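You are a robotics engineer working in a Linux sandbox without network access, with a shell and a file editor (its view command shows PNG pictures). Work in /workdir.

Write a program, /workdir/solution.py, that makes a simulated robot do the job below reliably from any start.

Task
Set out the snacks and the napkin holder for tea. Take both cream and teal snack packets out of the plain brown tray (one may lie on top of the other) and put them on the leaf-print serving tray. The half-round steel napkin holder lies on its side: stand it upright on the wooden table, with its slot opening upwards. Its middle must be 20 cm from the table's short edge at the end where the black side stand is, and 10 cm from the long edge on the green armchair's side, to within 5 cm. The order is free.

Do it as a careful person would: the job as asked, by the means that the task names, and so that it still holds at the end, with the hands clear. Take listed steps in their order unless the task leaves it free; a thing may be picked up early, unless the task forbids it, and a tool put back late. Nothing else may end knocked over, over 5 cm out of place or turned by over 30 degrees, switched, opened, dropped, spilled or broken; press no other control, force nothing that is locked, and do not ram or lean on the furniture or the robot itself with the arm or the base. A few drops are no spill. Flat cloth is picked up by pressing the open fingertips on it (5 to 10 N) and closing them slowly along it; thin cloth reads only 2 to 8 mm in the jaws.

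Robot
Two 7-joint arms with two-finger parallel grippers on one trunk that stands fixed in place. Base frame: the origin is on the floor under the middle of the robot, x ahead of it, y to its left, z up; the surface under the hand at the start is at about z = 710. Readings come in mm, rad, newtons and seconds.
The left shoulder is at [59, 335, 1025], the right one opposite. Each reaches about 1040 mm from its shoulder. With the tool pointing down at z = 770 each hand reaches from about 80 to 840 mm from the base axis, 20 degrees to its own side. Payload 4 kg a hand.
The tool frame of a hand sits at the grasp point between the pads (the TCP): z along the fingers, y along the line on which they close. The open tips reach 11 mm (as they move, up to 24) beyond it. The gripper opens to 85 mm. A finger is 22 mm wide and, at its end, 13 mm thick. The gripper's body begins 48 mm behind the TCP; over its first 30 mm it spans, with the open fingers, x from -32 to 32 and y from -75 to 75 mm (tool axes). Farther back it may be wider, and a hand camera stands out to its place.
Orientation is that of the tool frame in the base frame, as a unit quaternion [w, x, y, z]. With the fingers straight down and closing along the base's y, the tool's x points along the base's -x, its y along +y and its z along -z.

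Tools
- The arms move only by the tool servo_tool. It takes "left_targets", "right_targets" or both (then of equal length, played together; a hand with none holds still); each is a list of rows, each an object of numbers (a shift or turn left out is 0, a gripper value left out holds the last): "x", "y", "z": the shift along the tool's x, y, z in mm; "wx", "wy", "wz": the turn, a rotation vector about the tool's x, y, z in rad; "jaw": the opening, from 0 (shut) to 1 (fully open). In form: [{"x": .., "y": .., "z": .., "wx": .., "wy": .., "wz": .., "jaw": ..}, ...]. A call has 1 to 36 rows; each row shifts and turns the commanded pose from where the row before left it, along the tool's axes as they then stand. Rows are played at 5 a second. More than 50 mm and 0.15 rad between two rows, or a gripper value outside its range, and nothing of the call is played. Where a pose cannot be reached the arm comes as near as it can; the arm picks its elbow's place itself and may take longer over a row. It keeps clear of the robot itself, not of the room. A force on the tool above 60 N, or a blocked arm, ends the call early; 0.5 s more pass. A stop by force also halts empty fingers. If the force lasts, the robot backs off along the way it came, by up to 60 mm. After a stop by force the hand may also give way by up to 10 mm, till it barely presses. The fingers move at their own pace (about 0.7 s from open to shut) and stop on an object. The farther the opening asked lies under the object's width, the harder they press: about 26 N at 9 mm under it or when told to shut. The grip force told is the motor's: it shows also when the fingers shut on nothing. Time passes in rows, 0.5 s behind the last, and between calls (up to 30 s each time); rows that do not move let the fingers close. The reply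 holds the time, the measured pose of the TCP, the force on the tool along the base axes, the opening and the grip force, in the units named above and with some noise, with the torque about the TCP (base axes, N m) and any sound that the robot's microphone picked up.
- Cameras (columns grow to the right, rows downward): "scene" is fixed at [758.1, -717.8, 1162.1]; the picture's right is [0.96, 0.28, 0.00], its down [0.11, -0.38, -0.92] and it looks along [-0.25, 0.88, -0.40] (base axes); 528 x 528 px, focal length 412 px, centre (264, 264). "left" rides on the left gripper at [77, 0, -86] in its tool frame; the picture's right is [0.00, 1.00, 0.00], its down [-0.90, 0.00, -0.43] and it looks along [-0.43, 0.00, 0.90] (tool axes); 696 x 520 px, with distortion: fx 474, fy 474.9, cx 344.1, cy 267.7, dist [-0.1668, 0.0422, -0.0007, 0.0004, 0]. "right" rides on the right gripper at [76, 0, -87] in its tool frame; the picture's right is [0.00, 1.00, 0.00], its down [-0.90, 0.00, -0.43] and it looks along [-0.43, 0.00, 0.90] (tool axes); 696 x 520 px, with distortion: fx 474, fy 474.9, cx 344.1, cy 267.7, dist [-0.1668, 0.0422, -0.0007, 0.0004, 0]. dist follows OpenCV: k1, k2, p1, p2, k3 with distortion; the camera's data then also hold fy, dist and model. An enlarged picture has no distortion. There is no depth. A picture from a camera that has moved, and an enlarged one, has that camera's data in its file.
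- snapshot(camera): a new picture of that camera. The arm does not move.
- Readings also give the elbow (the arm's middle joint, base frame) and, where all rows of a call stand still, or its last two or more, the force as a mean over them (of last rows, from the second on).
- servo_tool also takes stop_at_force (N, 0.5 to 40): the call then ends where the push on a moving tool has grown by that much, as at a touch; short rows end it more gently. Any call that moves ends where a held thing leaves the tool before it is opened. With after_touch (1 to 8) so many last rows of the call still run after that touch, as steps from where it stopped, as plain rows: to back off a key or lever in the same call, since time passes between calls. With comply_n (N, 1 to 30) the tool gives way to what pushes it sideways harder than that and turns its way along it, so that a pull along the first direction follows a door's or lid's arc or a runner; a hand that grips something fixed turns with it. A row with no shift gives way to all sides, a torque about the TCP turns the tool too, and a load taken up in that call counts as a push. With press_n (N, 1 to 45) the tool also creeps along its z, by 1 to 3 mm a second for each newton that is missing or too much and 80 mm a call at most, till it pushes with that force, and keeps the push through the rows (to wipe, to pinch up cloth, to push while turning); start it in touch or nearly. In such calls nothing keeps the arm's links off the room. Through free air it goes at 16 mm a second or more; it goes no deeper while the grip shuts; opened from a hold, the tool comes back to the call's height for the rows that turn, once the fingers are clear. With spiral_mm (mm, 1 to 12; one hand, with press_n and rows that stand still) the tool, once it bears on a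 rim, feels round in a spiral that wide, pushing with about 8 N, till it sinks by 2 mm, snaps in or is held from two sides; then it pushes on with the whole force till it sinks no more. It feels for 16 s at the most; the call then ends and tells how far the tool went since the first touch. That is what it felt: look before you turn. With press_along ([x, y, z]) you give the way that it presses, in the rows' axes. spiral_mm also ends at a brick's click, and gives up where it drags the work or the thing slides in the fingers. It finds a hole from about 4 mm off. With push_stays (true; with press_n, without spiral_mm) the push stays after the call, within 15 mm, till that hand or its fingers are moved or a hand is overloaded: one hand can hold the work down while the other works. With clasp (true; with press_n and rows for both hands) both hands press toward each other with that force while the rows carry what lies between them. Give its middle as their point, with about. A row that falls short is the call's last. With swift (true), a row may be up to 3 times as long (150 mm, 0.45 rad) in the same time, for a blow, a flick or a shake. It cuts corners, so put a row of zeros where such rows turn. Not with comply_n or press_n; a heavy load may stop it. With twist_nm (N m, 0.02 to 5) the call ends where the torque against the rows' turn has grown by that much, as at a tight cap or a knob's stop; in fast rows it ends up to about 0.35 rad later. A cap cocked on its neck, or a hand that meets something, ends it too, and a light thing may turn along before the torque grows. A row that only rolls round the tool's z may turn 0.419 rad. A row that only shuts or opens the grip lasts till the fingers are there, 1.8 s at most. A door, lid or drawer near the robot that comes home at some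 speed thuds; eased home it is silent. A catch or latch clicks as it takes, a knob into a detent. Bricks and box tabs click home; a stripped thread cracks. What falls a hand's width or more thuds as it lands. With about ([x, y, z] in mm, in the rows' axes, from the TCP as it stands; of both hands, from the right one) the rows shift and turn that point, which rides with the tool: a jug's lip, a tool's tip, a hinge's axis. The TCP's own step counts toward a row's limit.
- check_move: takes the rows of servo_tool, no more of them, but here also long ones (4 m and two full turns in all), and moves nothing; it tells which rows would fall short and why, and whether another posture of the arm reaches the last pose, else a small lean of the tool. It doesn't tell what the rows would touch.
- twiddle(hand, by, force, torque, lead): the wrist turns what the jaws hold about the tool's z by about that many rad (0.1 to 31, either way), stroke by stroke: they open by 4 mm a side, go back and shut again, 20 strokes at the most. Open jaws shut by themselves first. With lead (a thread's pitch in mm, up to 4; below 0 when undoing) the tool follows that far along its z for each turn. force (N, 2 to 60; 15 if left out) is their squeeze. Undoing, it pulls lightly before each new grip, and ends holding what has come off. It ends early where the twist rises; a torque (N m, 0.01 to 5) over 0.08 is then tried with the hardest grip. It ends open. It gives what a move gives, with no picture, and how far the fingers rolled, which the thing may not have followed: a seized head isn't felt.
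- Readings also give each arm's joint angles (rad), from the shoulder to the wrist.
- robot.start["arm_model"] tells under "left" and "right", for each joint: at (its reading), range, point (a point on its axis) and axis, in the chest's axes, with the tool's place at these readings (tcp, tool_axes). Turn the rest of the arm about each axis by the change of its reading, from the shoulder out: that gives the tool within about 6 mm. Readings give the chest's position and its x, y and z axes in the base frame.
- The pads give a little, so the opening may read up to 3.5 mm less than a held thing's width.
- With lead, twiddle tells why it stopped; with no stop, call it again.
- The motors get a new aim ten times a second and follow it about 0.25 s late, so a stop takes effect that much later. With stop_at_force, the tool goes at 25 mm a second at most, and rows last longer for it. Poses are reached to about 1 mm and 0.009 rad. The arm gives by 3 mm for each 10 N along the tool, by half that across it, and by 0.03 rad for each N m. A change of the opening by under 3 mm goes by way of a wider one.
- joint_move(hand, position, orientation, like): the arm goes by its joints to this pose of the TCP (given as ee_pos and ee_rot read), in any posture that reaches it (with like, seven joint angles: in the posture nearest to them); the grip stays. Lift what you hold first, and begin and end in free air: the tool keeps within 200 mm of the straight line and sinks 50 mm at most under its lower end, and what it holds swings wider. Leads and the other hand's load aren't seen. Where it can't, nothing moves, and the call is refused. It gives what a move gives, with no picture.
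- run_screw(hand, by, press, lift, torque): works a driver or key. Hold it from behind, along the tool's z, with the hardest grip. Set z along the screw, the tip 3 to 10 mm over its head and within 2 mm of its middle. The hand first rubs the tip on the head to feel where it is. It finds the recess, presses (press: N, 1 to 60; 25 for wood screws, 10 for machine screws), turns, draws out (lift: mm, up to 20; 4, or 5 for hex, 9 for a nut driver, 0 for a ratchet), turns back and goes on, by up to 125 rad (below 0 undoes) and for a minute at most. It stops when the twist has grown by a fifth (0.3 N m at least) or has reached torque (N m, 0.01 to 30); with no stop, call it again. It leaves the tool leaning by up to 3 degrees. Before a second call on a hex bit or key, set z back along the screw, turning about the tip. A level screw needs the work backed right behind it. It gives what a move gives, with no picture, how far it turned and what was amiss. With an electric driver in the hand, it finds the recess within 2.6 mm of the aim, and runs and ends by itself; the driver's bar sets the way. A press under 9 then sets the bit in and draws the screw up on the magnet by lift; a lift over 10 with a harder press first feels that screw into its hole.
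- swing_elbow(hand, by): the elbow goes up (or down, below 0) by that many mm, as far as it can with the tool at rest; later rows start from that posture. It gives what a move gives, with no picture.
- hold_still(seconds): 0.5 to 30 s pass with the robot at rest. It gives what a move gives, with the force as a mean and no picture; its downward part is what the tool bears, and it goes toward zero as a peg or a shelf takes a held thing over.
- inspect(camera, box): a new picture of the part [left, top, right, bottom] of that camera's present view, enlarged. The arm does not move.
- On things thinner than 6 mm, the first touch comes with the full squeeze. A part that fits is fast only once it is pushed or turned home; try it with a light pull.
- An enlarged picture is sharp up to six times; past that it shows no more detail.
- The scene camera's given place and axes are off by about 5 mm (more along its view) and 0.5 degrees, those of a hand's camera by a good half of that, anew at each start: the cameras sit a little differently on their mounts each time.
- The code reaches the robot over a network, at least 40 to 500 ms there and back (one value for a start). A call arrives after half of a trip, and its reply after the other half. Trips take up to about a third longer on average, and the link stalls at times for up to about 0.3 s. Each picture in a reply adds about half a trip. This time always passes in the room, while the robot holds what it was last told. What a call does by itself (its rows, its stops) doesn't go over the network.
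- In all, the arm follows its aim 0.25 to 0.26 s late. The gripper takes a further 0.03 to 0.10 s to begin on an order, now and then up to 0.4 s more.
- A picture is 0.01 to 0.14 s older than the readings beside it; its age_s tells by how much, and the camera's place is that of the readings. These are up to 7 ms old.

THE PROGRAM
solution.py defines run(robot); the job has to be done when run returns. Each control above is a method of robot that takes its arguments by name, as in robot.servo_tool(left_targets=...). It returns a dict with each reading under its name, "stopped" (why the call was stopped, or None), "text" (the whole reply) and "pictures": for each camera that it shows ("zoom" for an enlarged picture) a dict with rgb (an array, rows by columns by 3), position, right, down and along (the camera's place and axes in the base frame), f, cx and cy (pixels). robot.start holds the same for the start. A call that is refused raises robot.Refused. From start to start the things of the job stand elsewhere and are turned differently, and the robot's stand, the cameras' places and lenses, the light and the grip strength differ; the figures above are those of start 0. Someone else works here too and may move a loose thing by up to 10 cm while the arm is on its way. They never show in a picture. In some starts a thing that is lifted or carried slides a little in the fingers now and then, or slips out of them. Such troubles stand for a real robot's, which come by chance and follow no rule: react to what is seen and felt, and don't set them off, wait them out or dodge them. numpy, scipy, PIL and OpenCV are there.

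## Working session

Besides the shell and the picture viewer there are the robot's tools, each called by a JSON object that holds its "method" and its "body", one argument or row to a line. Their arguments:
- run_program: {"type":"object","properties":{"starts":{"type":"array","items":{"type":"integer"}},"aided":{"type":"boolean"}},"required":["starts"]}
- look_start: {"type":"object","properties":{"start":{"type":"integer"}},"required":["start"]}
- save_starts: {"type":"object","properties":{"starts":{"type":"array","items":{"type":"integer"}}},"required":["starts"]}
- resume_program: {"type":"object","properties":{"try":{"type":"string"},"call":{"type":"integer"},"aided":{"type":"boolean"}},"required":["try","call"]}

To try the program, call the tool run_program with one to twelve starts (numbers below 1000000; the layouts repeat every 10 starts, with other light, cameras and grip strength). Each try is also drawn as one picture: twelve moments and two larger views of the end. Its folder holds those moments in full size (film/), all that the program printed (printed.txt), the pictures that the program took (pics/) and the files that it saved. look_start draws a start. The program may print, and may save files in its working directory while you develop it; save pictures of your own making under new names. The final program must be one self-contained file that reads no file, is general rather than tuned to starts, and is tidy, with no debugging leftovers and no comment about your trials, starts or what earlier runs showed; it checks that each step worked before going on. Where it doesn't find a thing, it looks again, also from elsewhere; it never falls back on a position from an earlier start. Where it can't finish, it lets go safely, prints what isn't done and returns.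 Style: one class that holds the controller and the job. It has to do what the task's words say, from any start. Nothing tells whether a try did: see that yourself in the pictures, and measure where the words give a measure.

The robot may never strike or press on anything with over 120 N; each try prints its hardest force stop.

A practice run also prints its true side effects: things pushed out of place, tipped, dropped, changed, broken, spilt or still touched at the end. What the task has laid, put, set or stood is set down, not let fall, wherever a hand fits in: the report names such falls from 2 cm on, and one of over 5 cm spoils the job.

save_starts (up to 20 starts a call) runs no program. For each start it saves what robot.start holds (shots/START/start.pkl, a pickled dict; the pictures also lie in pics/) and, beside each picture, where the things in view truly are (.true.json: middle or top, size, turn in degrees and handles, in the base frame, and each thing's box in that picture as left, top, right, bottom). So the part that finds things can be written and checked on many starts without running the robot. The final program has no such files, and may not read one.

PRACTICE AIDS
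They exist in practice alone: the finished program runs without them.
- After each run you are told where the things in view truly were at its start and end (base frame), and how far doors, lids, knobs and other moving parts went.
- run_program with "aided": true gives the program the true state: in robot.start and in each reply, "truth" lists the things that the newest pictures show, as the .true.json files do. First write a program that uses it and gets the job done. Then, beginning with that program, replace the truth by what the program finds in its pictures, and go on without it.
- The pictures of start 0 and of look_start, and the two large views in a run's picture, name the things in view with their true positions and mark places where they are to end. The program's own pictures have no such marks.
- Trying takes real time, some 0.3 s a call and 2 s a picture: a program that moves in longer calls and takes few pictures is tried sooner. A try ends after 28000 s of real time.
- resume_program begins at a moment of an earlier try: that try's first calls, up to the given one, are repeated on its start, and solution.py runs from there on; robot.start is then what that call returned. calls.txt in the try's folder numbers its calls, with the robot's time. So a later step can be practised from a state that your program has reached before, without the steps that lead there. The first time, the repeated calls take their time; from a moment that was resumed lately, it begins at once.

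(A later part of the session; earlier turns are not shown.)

View /workdir/dev/v.png

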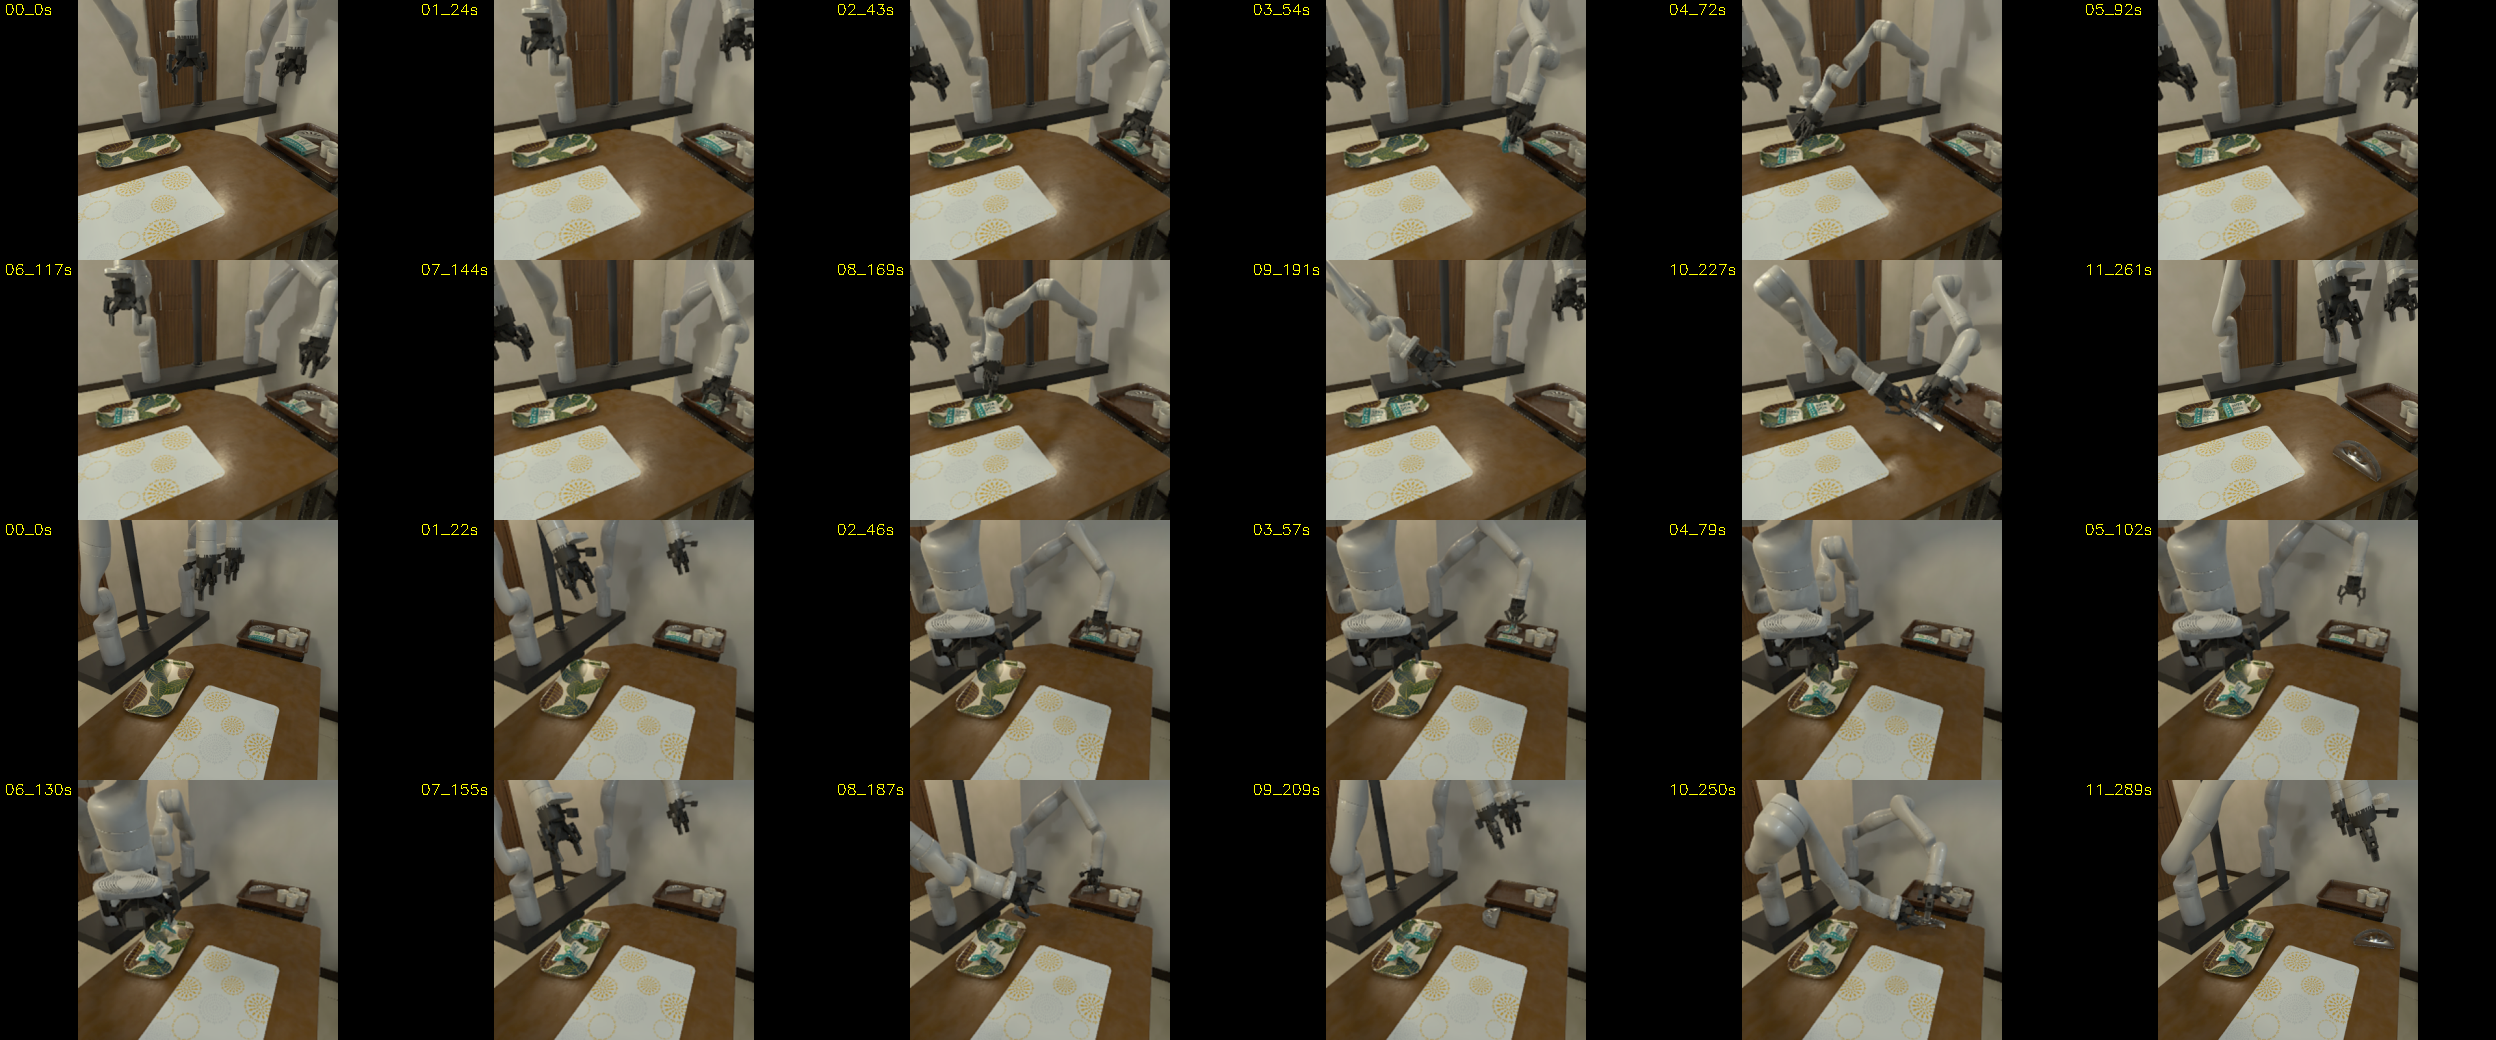

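{"method": "run_program", "body": {
  "starts": [6110,6221,6332,6443,6554,6665,6776,6887,6998,7109]
}}

```text
start 6110: the program ran to its end; ended at 212 s after 94 calls; force stops 0; side effects: none; picture: runs/035_start6110/film.png
truly, at the start (base frame, mm): snack packet middle [661.0, 178.0, 742.0], turned 89.0 degrees; serving tray top [436.0, -147.0, 713.0], turned -179.0 degrees; snack packet middle [661.0, 177.0, 723.0], turned 90.0 degrees; napkin holder middle [621.0, 304.0, 725.0], turned 39.0 degrees; leaf-print serving tray middle [436.0, -147.0, 718.0], turned -179.0 degrees; brown tray middle [722.0, 230.0, 731.0], turned -90.0 degrees; tea cup middle [776.0, 232.0, 743.0], turned 10.0 degrees; tea cup middle [824.0, 205.0, 743.0], turned 80.0 degrees; tea cup middle [820.0, 277.0, 743.0], turned -92.0 degrees; tea cup middle [866.0, 251.0, 743.0], turned 87.0 degrees
truly, at the end (base frame, mm): snack packet middle [381.0, -154.0, 725.0]; serving tray top [436.0, -147.0, 713.0], turned -179.0 degrees; snack packet middle [500.0, -143.0, 726.0]; napkin holder middle [891.0, -151.0, 748.0], turned -168.0 degrees; brown tray middle [722.0, 230.0, 731.0], turned -90.0 degrees; tea cup middle [776.0, 232.0, 743.0], turned 10.0 degrees; tea cup middle [820.0, 277.0, 743.0], turned -92.0 degrees; tea cup middle [824.0, 205.0, 743.0], turned 80.0 degrees; tea cup middle [866.0, 251.0, 743.0], turned 87.0 degrees
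Done: both packets are on the tray and the napkin holder stands at its place.

start 6221: the program ran to its end; ended at 218 s after 94 calls; force stops 0; side effects: none; picture: runs/035_start6221/film.png
truly, at the start (base frame, mm): snack packet middle [611.0, 178.0, 742.0], turned 89.0 degrees; serving tray top [326.0, -312.0, 713.0], turned -80.0 degrees; snack packet middle [611.0, 177.0, 723.0], turned 90.0 degrees; napkin holder middle [571.0, 304.0, 725.0], turned 39.0 degrees; brown tray middle [672.0, 230.0, 731.0], turned -90.0 degrees; tea cup middle [726.0, 232.0, 743.0], turned 10.0 degrees; leaf-print serving tray middle [326.0, -312.0, 718.0], turned -80.0 degrees; tea cup middle [774.0, 205.0, 743.0], turned 80.0 degrees; tea cup middle [770.0, 277.0, 743.0], turned -92.0 degrees; tea cup middle [816.0, 251.0, 743.0], turned 87.0 degrees
truly, at the end (base frame, mm): snack packet middle [340.0, -369.0, 726.0]; serving tray top [326.0, -312.0, 713.0], turned -80.0 degrees; snack packet middle [314.0, -235.0, 726.0]; napkin holder middle [831.0, -151.0, 748.0], turned -166.0 degrees; tea cup middle [726.0, 232.0, 743.0], turned 10.0 degrees; brown tray middle [672.0, 230.0, 731.0], turned -90.0 degrees; tea cup middle [770.0, 277.0, 743.0], turned -92.0 degrees; tea cup middle [774.0, 205.0, 743.0], turned 80.0 degrees; tea cup middle [816.0, 251.0, 743.0], turned 87.0 degrees
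Done: both packets are on the tray and the napkin holder stands at its place.

start 6332: the program ran to its end; ended at 274 s after 104 calls; force stops 0; side effects: none; picture: runs/035_start6332/film.png
truly, at the start (base frame, mm): snack packet middle [611.0, 228.0, 742.0], turned 89.0 degrees; serving tray top [380.0, -209.0, 713.0], turned 82.0 degrees; snack packet middle [611.0, 227.0, 723.0], turned 90.0 degrees; napkin holder middle [571.0, 354.0, 725.0], turned 39.0 degrees; brown tray middle [672.0, 281.0, 731.0], turned -90.0 degrees; tea cup middle [726.0, 283.0, 743.0], turned 10.0 degrees; leaf-print serving tray middle [380.0, -209.0, 718.0], turned 82.0 degrees; tea cup middle [770.0, 328.0, 743.0], turned -92.0 degrees; tea cup middle [774.0, 255.0, 743.0], turned 80.0 degrees; tea cup middle [815.0, 301.0, 743.0], turned 87.0 degrees; placemat middle [658.0, -475.0, 710.0]
truly, at the end (base frame, mm): snack packet middle [386.0, -281.0, 726.0]; serving tray top [380.0, -209.0, 713.0], turned 82.0 degrees; snack packet middle [395.0, -165.0, 726.0]; napkin holder middle [830.0, -101.0, 748.0], turned -163.0 degrees; tea cup middle [726.0, 283.0, 743.0], turned 10.0 degrees; brown tray middle [672.0, 281.0, 731.0], turned -90.0 degrees; tea cup middle [774.0, 255.0, 743.0], turned 80.0 degrees; tea cup middle [770.0, 328.0, 743.0], turned -92.0 degrees; tea cup middle [815.0, 301.0, 743.0], turned 87.0 degrees
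Trying again: the napkin holder is no longer where it was seen
Done: both packets are on the tray and the napkin holder stands at its place.

start 6443: the program ran to its end; ended at 264 s after 113 calls; force stops 0; side effects: none; picture: runs/035_start6443/film.png
truly, at the start (base frame, mm): snack packet middle [661.0, 178.0, 742.0], turned 89.0 degrees; serving tray top [544.0, -134.0, 713.0], turned -177.0 degrees; snack packet middle [661.0, 177.0, 723.0], turned 90.0 degrees; napkin holder middle [621.0, 304.0, 725.0], turned 39.0 degrees; leaf-print serving tray middle [544.0, -134.0, 718.0], turned -177.0 degrees; brown tray middle [722.0, 230.0, 731.0], turned -90.0 degrees; tea cup middle [776.0, 232.0, 743.0], turned 10.0 degrees; tea cup middle [820.0, 277.0, 743.0], turned -92.0 degrees; tea cup middle [824.0, 205.0, 743.0], turned 80.0 degrees
truly, at the end (base frame, mm): snack packet middle [483.0, -133.0, 727.0]; serving tray top [544.0, -134.0, 713.0], turned -177.0 degrees; snack packet middle [620.0, -113.0, 723.0]; napkin holder middle [886.0, -151.0, 748.0], turned -167.0 degrees; brown tray middle [722.0, 230.0, 731.0], turned -90.0 degrees; tea cup middle [776.0, 232.0, 743.0], turned 10.0 degrees; tea cup middle [820.0, 277.0, 743.0], turned -92.0 degrees; tea cup middle [824.0, 205.0, 743.0], turned 80.0 degrees; leaf-print serving tray middle [544.0, -134.0, 718.0], turned -177.0 degrees; tea cup middle [866.0, 251.0, 743.0], turned 87.0 degrees
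Trying again: stopped in row 2 (left hand): the held thing left the tool
Done: both packets are on the tray and the napkin holder stands at its place.

start 6554: the program ran to its end; ended at 249 s after 108 calls; force stops 0; side effects: none; picture: runs/035_start6554/film.png
truly, at the start (base frame, mm): snack packet middle [661.0, 178.0, 742.0], turned 89.0 degrees; serving tray top [399.0, -288.0, 713.0], turned -75.0 degrees; snack packet middle [661.0, 177.0, 723.0], turned 90.0 degrees; napkin holder middle [621.0, 304.0, 725.0], turned 39.0 degrees; brown tray middle [722.0, 231.0, 731.0], turned -90.0 degrees; tea cup middle [776.0, 233.0, 743.0], turned 10.0 degrees; leaf-print serving tray middle [399.0, -288.0, 718.0], turned -75.0 degrees; tea cup middle [820.0, 278.0, 743.0], turned -92.0 degrees; tea cup middle [824.0, 205.0, 743.0], turned 80.0 degrees; tea cup middle [865.0, 251.0, 743.0], turned 87.0 degrees
truly, at the end (base frame, mm): snack packet middle [419.0, -344.0, 725.0]; serving tray top [399.0, -288.0, 713.0], turned -75.0 degrees; snack packet middle [363.0, -219.0, 725.0]; napkin holder middle [879.0, -152.0, 748.0], turned -168.0 degrees; brown tray middle [722.0, 230.0, 731.0], turned -90.0 degrees; tea cup middle [776.0, 233.0, 743.0], turned 10.0 degrees; tea cup middle [820.0, 278.0, 743.0], turned -92.0 degrees; tea cup middle [824.0, 205.0, 743.0], turned 80.0 degrees; tea cup middle [865.0, 251.0, 743.0], turned 87.0 degrees
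Trying again: stopped in row 6 (left hand): the held thing left the tool
Done: both packets are on the tray and the napkin holder stands at its place.

start 6665: the program ran to its end; ended at 289 s after 112 calls; force stops 0; side effects: none; picture: runs/035_start6665/film.png
truly, at the start (base frame, mm): snack packet middle [611.0, 178.0, 742.0], turned 89.0 degrees; serving tray top [315.0, -451.0, 713.0], turned -90.0 degrees; snack packet middle [611.0, 177.0, 723.0], turned 90.0 degrees; napkin holder middle [571.0, 304.0, 725.0], turned 39.0 degrees; brown tray middle [672.0, 230.0, 731.0], turned -90.0 degrees; tea cup middle [726.0, 232.0, 743.0], turned 10.0 degrees; tea cup middle [774.0, 205.0, 743.0], turned 80.0 degrees; tea cup middle [770.0, 277.0, 743.0], turned -92.0 degrees; tea cup middle [816.0, 251.0, 743.0], turned 87.0 degrees; leaf-print serving tray middle [315.0, -451.0, 718.0], turned -90.0 degrees
truly, at the end (base frame, mm): snack packet middle [294.0, -512.0, 726.0]; serving tray top [315.0, -451.0, 713.0], turned -90.0 degrees; snack packet middle [299.0, -380.0, 724.0]; napkin holder middle [833.0, -146.0, 748.0], turned -166.0 degrees; tea cup middle [726.0, 232.0, 743.0], turned 10.0 degrees; brown tray middle [672.0, 230.0, 731.0], turned -90.0 degrees; tea cup middle [770.0, 277.0, 743.0], turned -92.0 degrees; tea cup middle [774.0, 205.0, 743.0], turned 80.0 degrees; tea cup middle [815.0, 251.0, 743.0], turned 87.0 degrees
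Trying again: stopped in row 1 (left hand): the held thing left the tool
Done: both packets are on the tray and the napkin holder stands at its place.

start 6776: the program ran to its end; ended at 215 s after 94 calls; force stops 0; side effects: none; picture: runs/035_start6776/film.png
truly, at the start (base frame, mm): snack packet middle [661.0, 228.0, 742.0], turned 89.0 degrees; serving tray top [366.0, -337.0, 713.0], turned -96.0 degrees; snack packet middle [661.0, 227.0, 723.0], turned 90.0 degrees; napkin holder middle [621.0, 354.0, 725.0], turned 39.0 degrees; leaf-print serving tray middle [366.0, -337.0, 718.0], turned -96.0 degrees; brown tray middle [722.0, 280.0, 731.0], turned -90.0 degrees; tea cup middle [776.0, 282.0, 743.0], turned 10.0 degrees; placemat middle [707.0, -475.0, 710.0]
truly, at the end (base frame, mm): snack packet middle [371.0, -395.0, 725.0]; serving tray top [366.0, -337.0, 713.0], turned -96.0 degrees; snack packet middle [368.0, -267.0, 726.0]; napkin holder middle [885.0, -104.0, 748.0], turned -164.0 degrees; brown tray middle [722.0, 280.0, 731.0], turned -90.0 degrees; tea cup middle [776.0, 282.0, 743.0], turned 10.0 degrees; tea cup middle [824.0, 255.0, 743.0], turned 80.0 degrees; tea cup middle [820.0, 327.0, 743.0], turned -92.0 degrees
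Done: both packets are on the tray and the napkin holder stands at its place.

start 6887: the program ran to its end; ended at 275 s after 113 calls; force stops 0; side effects: none; picture: runs/035_start6887/film.png
truly, at the start (base frame, mm): snack packet middle [661.0, 178.0, 742.0], turned 89.0 degrees; serving tray top [437.0, -159.0, 713.0], turned 89.0 degrees; snack packet middle [661.0, 177.0, 723.0], turned 90.0 degrees; napkin holder middle [621.0, 304.0, 725.0], turned 39.0 degrees; leaf-print serving tray middle [437.0, -159.0, 718.0], turned 89.0 degrees; brown tray middle [722.0, 230.0, 731.0], turned -90.0 degrees; tea cup middle [776.0, 232.0, 743.0], turned 10.0 degrees; tea cup middle [824.0, 205.0, 743.0], turned 80.0 degrees
truly, at the end (base frame, mm): snack packet middle [441.0, -210.0, 725.0]; serving tray top [437.0, -159.0, 713.0], turned 89.0 degrees; snack packet middle [432.0, -68.0, 724.0]; napkin holder middle [878.0, -146.0, 748.0], turned -30.0 degrees; brown tray middle [722.0, 230.0, 731.0], turned -90.0 degrees; tea cup middle [776.0, 232.0, 743.0], turned 10.0 degrees; tea cup middle [820.0, 277.0, 743.0], turned -92.0 degrees; tea cup middle [824.0, 205.0, 743.0], turned 80.0 degrees; tea cup middle [866.0, 251.0, 743.0], turned 87.0 degrees
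Trying again: stopped in row 17 (left hand): the held thing left the tool
Done: both packets are on the tray and the napkin holder stands at its place.

start 6998: the program ran to its end; ended at 224 s after 94 calls; force stops 0; side effects: none; picture: runs/035_start6998/film.png
truly, at the start (base frame, mm): snack packet middle [611.0, 228.0, 742.0], turned 89.0 degrees; serving tray top [390.0, -161.0, 713.0], turned 88.0 degrees; snack packet middle [611.0, 227.0, 723.0], turned 90.0 degrees; napkin holder middle [571.0, 354.0, 725.0], turned 39.0 degrees; leaf-print serving tray middle [390.0, -161.0, 718.0], turned 88.0 degrees; brown tray middle [672.0, 280.0, 731.0], turned -90.0 degrees; tea cup middle [726.0, 282.0, 743.0], turned 10.0 degrees; tea cup middle [774.0, 255.0, 743.0], turned 80.0 degrees; tea cup middle [770.0, 327.0, 743.0], turned -92.0 degrees; tea cup middle [816.0, 301.0, 743.0], turned 87.0 degrees
truly, at the end (base frame, mm): snack packet middle [377.0, -219.0, 725.0]; serving tray top [390.0, -161.0, 713.0], turned 88.0 degrees; snack packet middle [382.0, -84.0, 725.0]; napkin holder middle [828.0, -105.0, 748.0], turned -163.0 degrees; tea cup middle [726.0, 282.0, 743.0], turned 10.0 degrees; brown tray middle [672.0, 280.0, 731.0], turned -90.0 degrees; tea cup middle [774.0, 255.0, 743.0], turned 80.0 degrees; tea cup middle [770.0, 327.0, 743.0], turned -92.0 degrees; tea cup middle [816.0, 301.0, 743.0], turned 87.0 degrees
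Done: both packets are on the tray and the napkin holder stands at its place.

start 7109: the program ran to its end; ended at 252 s after 108 calls; force stops 0; side effects: none; picture: runs/035_start7109/film.png
truly, at the start (base frame, mm): snack packet middle [611.0, 228.0, 742.0], turned 89.0 degrees; serving tray top [342.0, -347.0, 713.0], turned -78.0 degrees; snack packet middle [611.0, 227.0, 723.0], turned 90.0 degrees; napkin holder middle [571.0, 354.0, 725.0], turned 39.0 degrees; table top [701.0, -670.0, 710.0], turned -90.0 degrees; brown tray middle [672.0, 280.0, 731.0], turned -90.0 degrees; tea cup middle [726.0, 282.0, 743.0], turned 10.0 degrees; leaf-print serving tray middle [342.0, -347.0, 718.0], turned -78.0 degrees; tea cup middle [774.0, 255.0, 743.0], turned 80.0 degrees; tea cup middle [770.0, 327.0, 743.0], turned -92.0 degrees; tea cup middle [816.0, 301.0, 743.0], turned 87.0 degrees
truly, at the end (base frame, mm): snack packet middle [350.0, -406.0, 725.0]; serving tray top [342.0, -347.0, 713.0], turned -78.0 degrees; snack packet middle [311.0, -278.0, 726.0]; napkin holder middle [827.0, -105.0, 748.0], turned -163.0 degrees; tea cup middle [726.0, 282.0, 743.0], turned 10.0 degrees; brown tray middle [672.0, 280.0, 731.0], turned -90.0 degrees; tea cup middle [774.0, 255.0, 743.0], turned 80.0 degrees; tea cup middle [770.0, 327.0, 743.0], turned -92.0 degrees; tea cup middle [816.0, 301.0, 743.0], turned 87.0 degrees
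Trying again: the napkin holder is no longer where it was seen
Done: both packets are on the tray and the napkin holder stands at its place.
```

```bash
cd /workdir; python - <<'E'
import numpy as np, glob, cv2
rows={6110:((722,230),(891,-151)),6221:((672,230),(831,-151)),6332:((672,281),(830,-101)),6443:((722,230),(886,-151)),6554:((722,230),(879,-152)),6665:((672,230),(833,-146)),6776:((722,280),(885,-104)),6887:((722,230),(878,-146)),6998:((672,280),(828,-105)),7109:((672,280),(827,-105))}
print({s: float(np.round(np.hypot(*(np.array(h)-np.array(b)-[158,-380])),1)) for s,(b,h) in rows.items()})
ims=[]
for d in sorted(glob.glob('runs/034_*')+glob.glob('runs/035_*')):
    im=cv2.imread(d+'/film.png')[600:1000]
    a=im[:,120:520]
    cv2.putText(a,d[-4:],(5,25),0,0.8,(0,255,255),2)
    ims.append(a)
cv2.imwrite('dev/v.png',np.vstack([np.hstack(ims[i:i+5]) for i in range(0,20,5)]))
E
cat runs/034_*/printed.txt runs/035_*/printed.txt | sed -E 's/row [0-9]+/row N/' | sort | uniq -c; for d in runs/034_* runs/035_*; do cmp -s $d/solution.py solution.py || echo "differs $d"; done; md5sum solution.py
```

```text
{6110: 11.0, 6221: 1.4, 6332: 2.0, 6443: 6.1, 6554: 2.2, 6665: 5.0, 6776: 6.4, 6887: 4.5, 6998: 5.4, 7109: 5.8}
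     20 Done: both packets are on the tray and the napkin holder stands at its place.
      8 Trying again: stopped in row N (left hand): the held thing left the tool
      4 Trying again: the napkin holder is no longer where it was seen
7cb59460c0c89d0403ec2992d0c2f465  solution.py
```

View /workdir/dev/v.png

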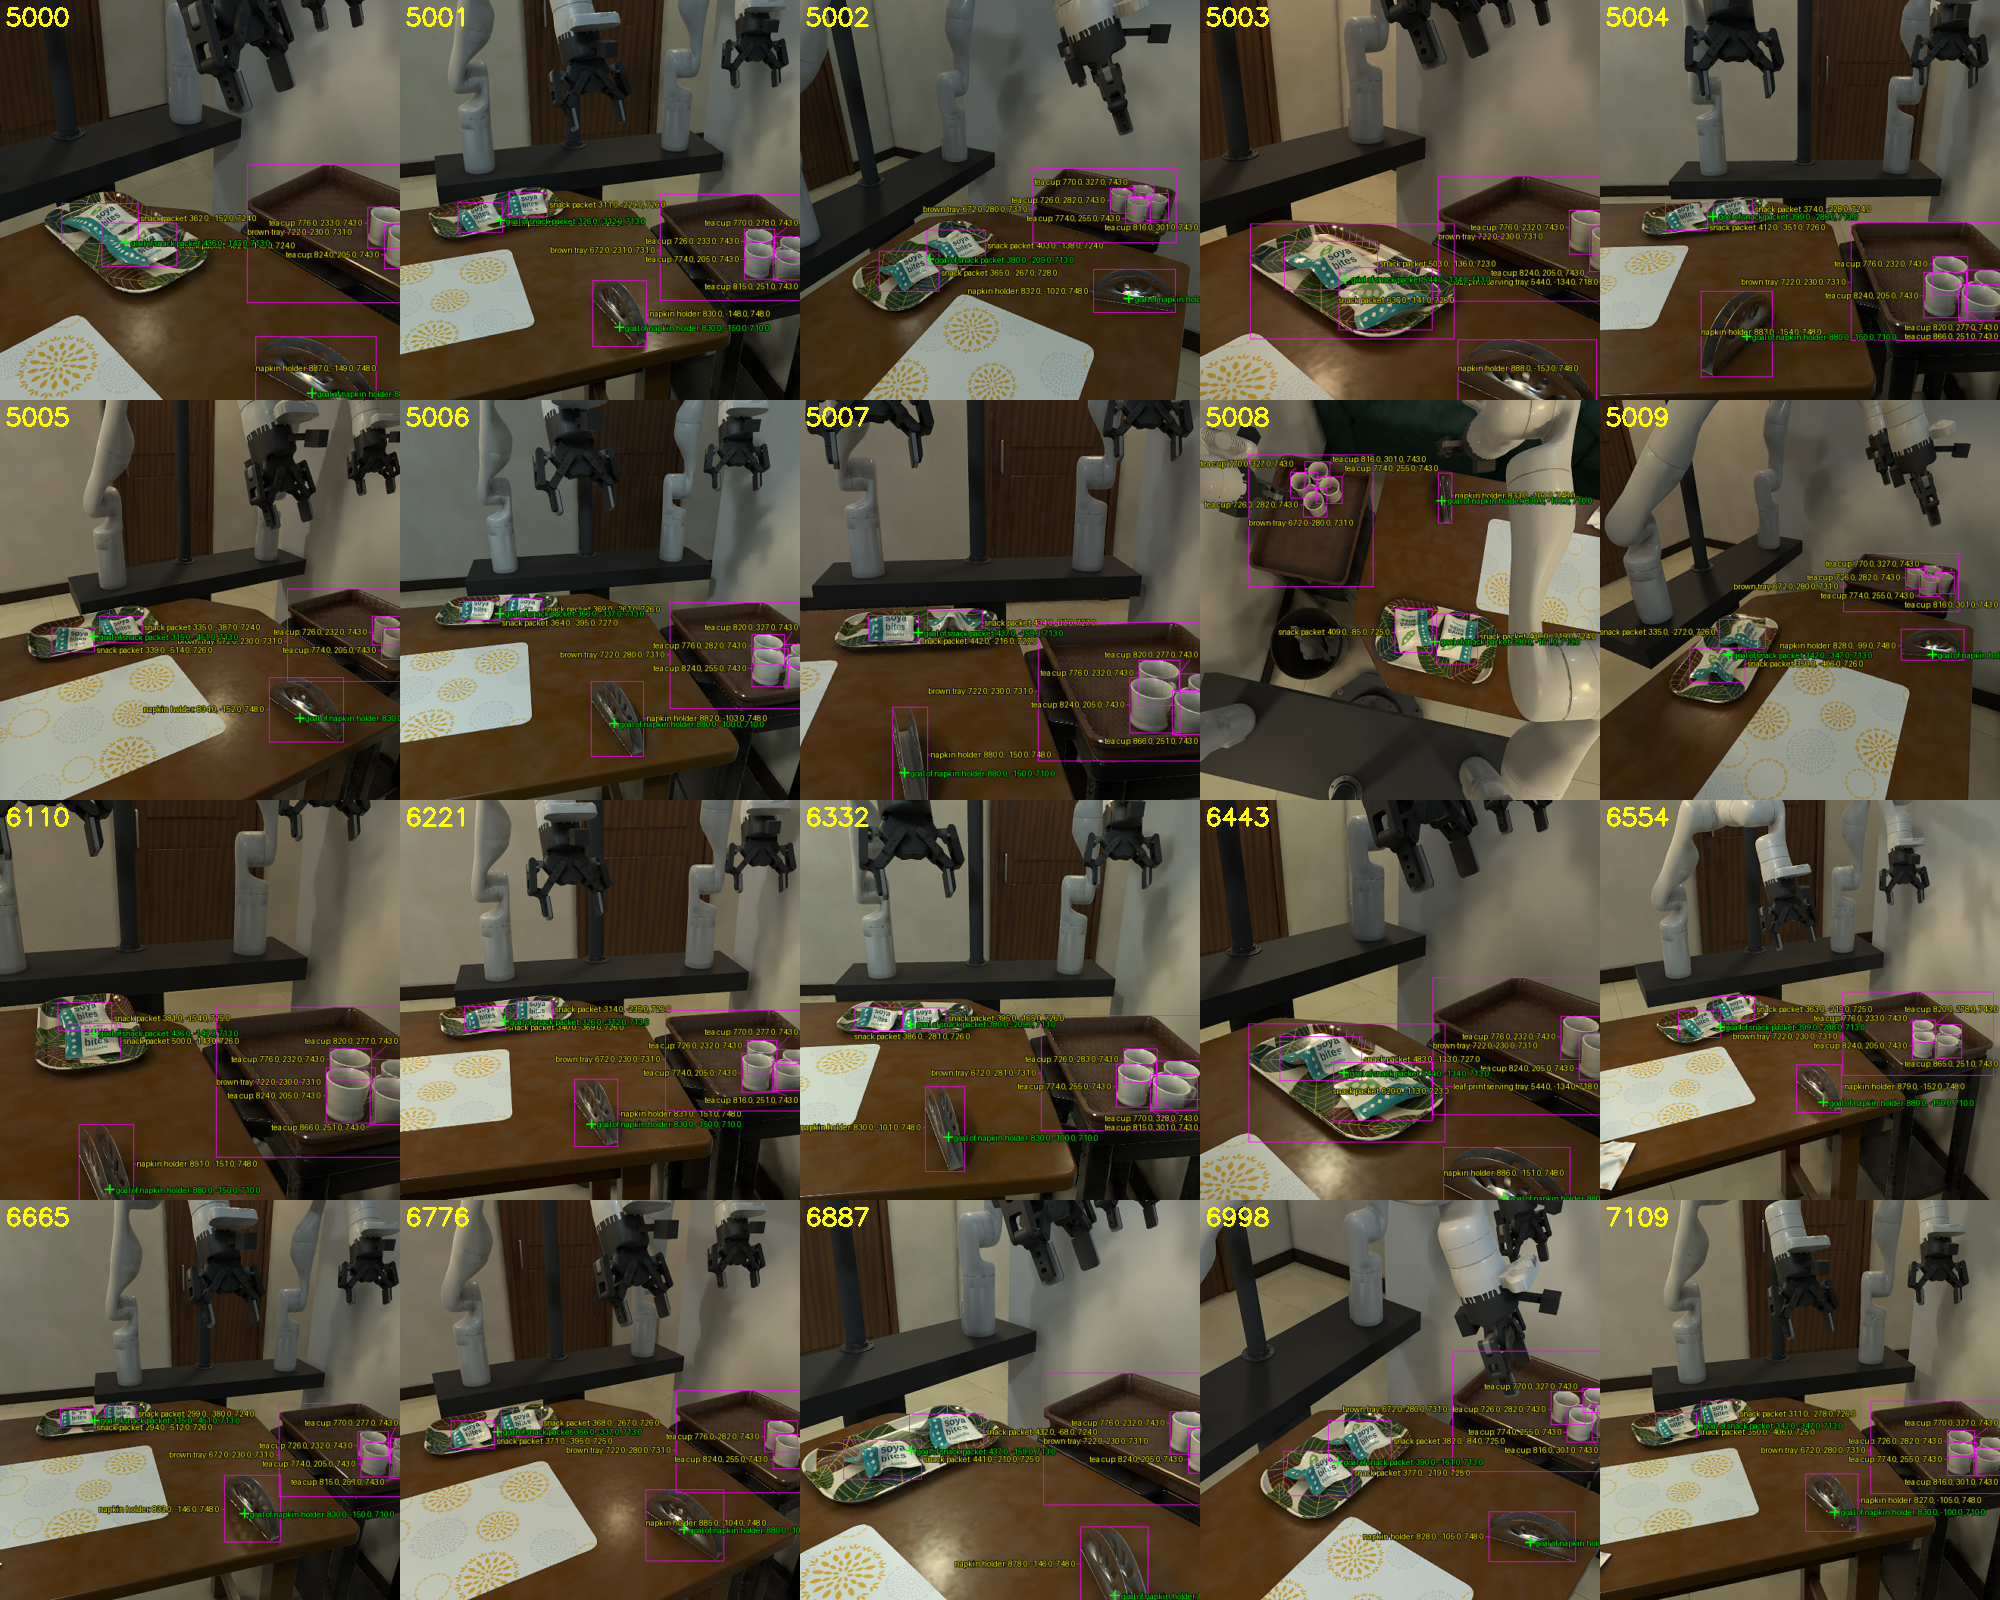

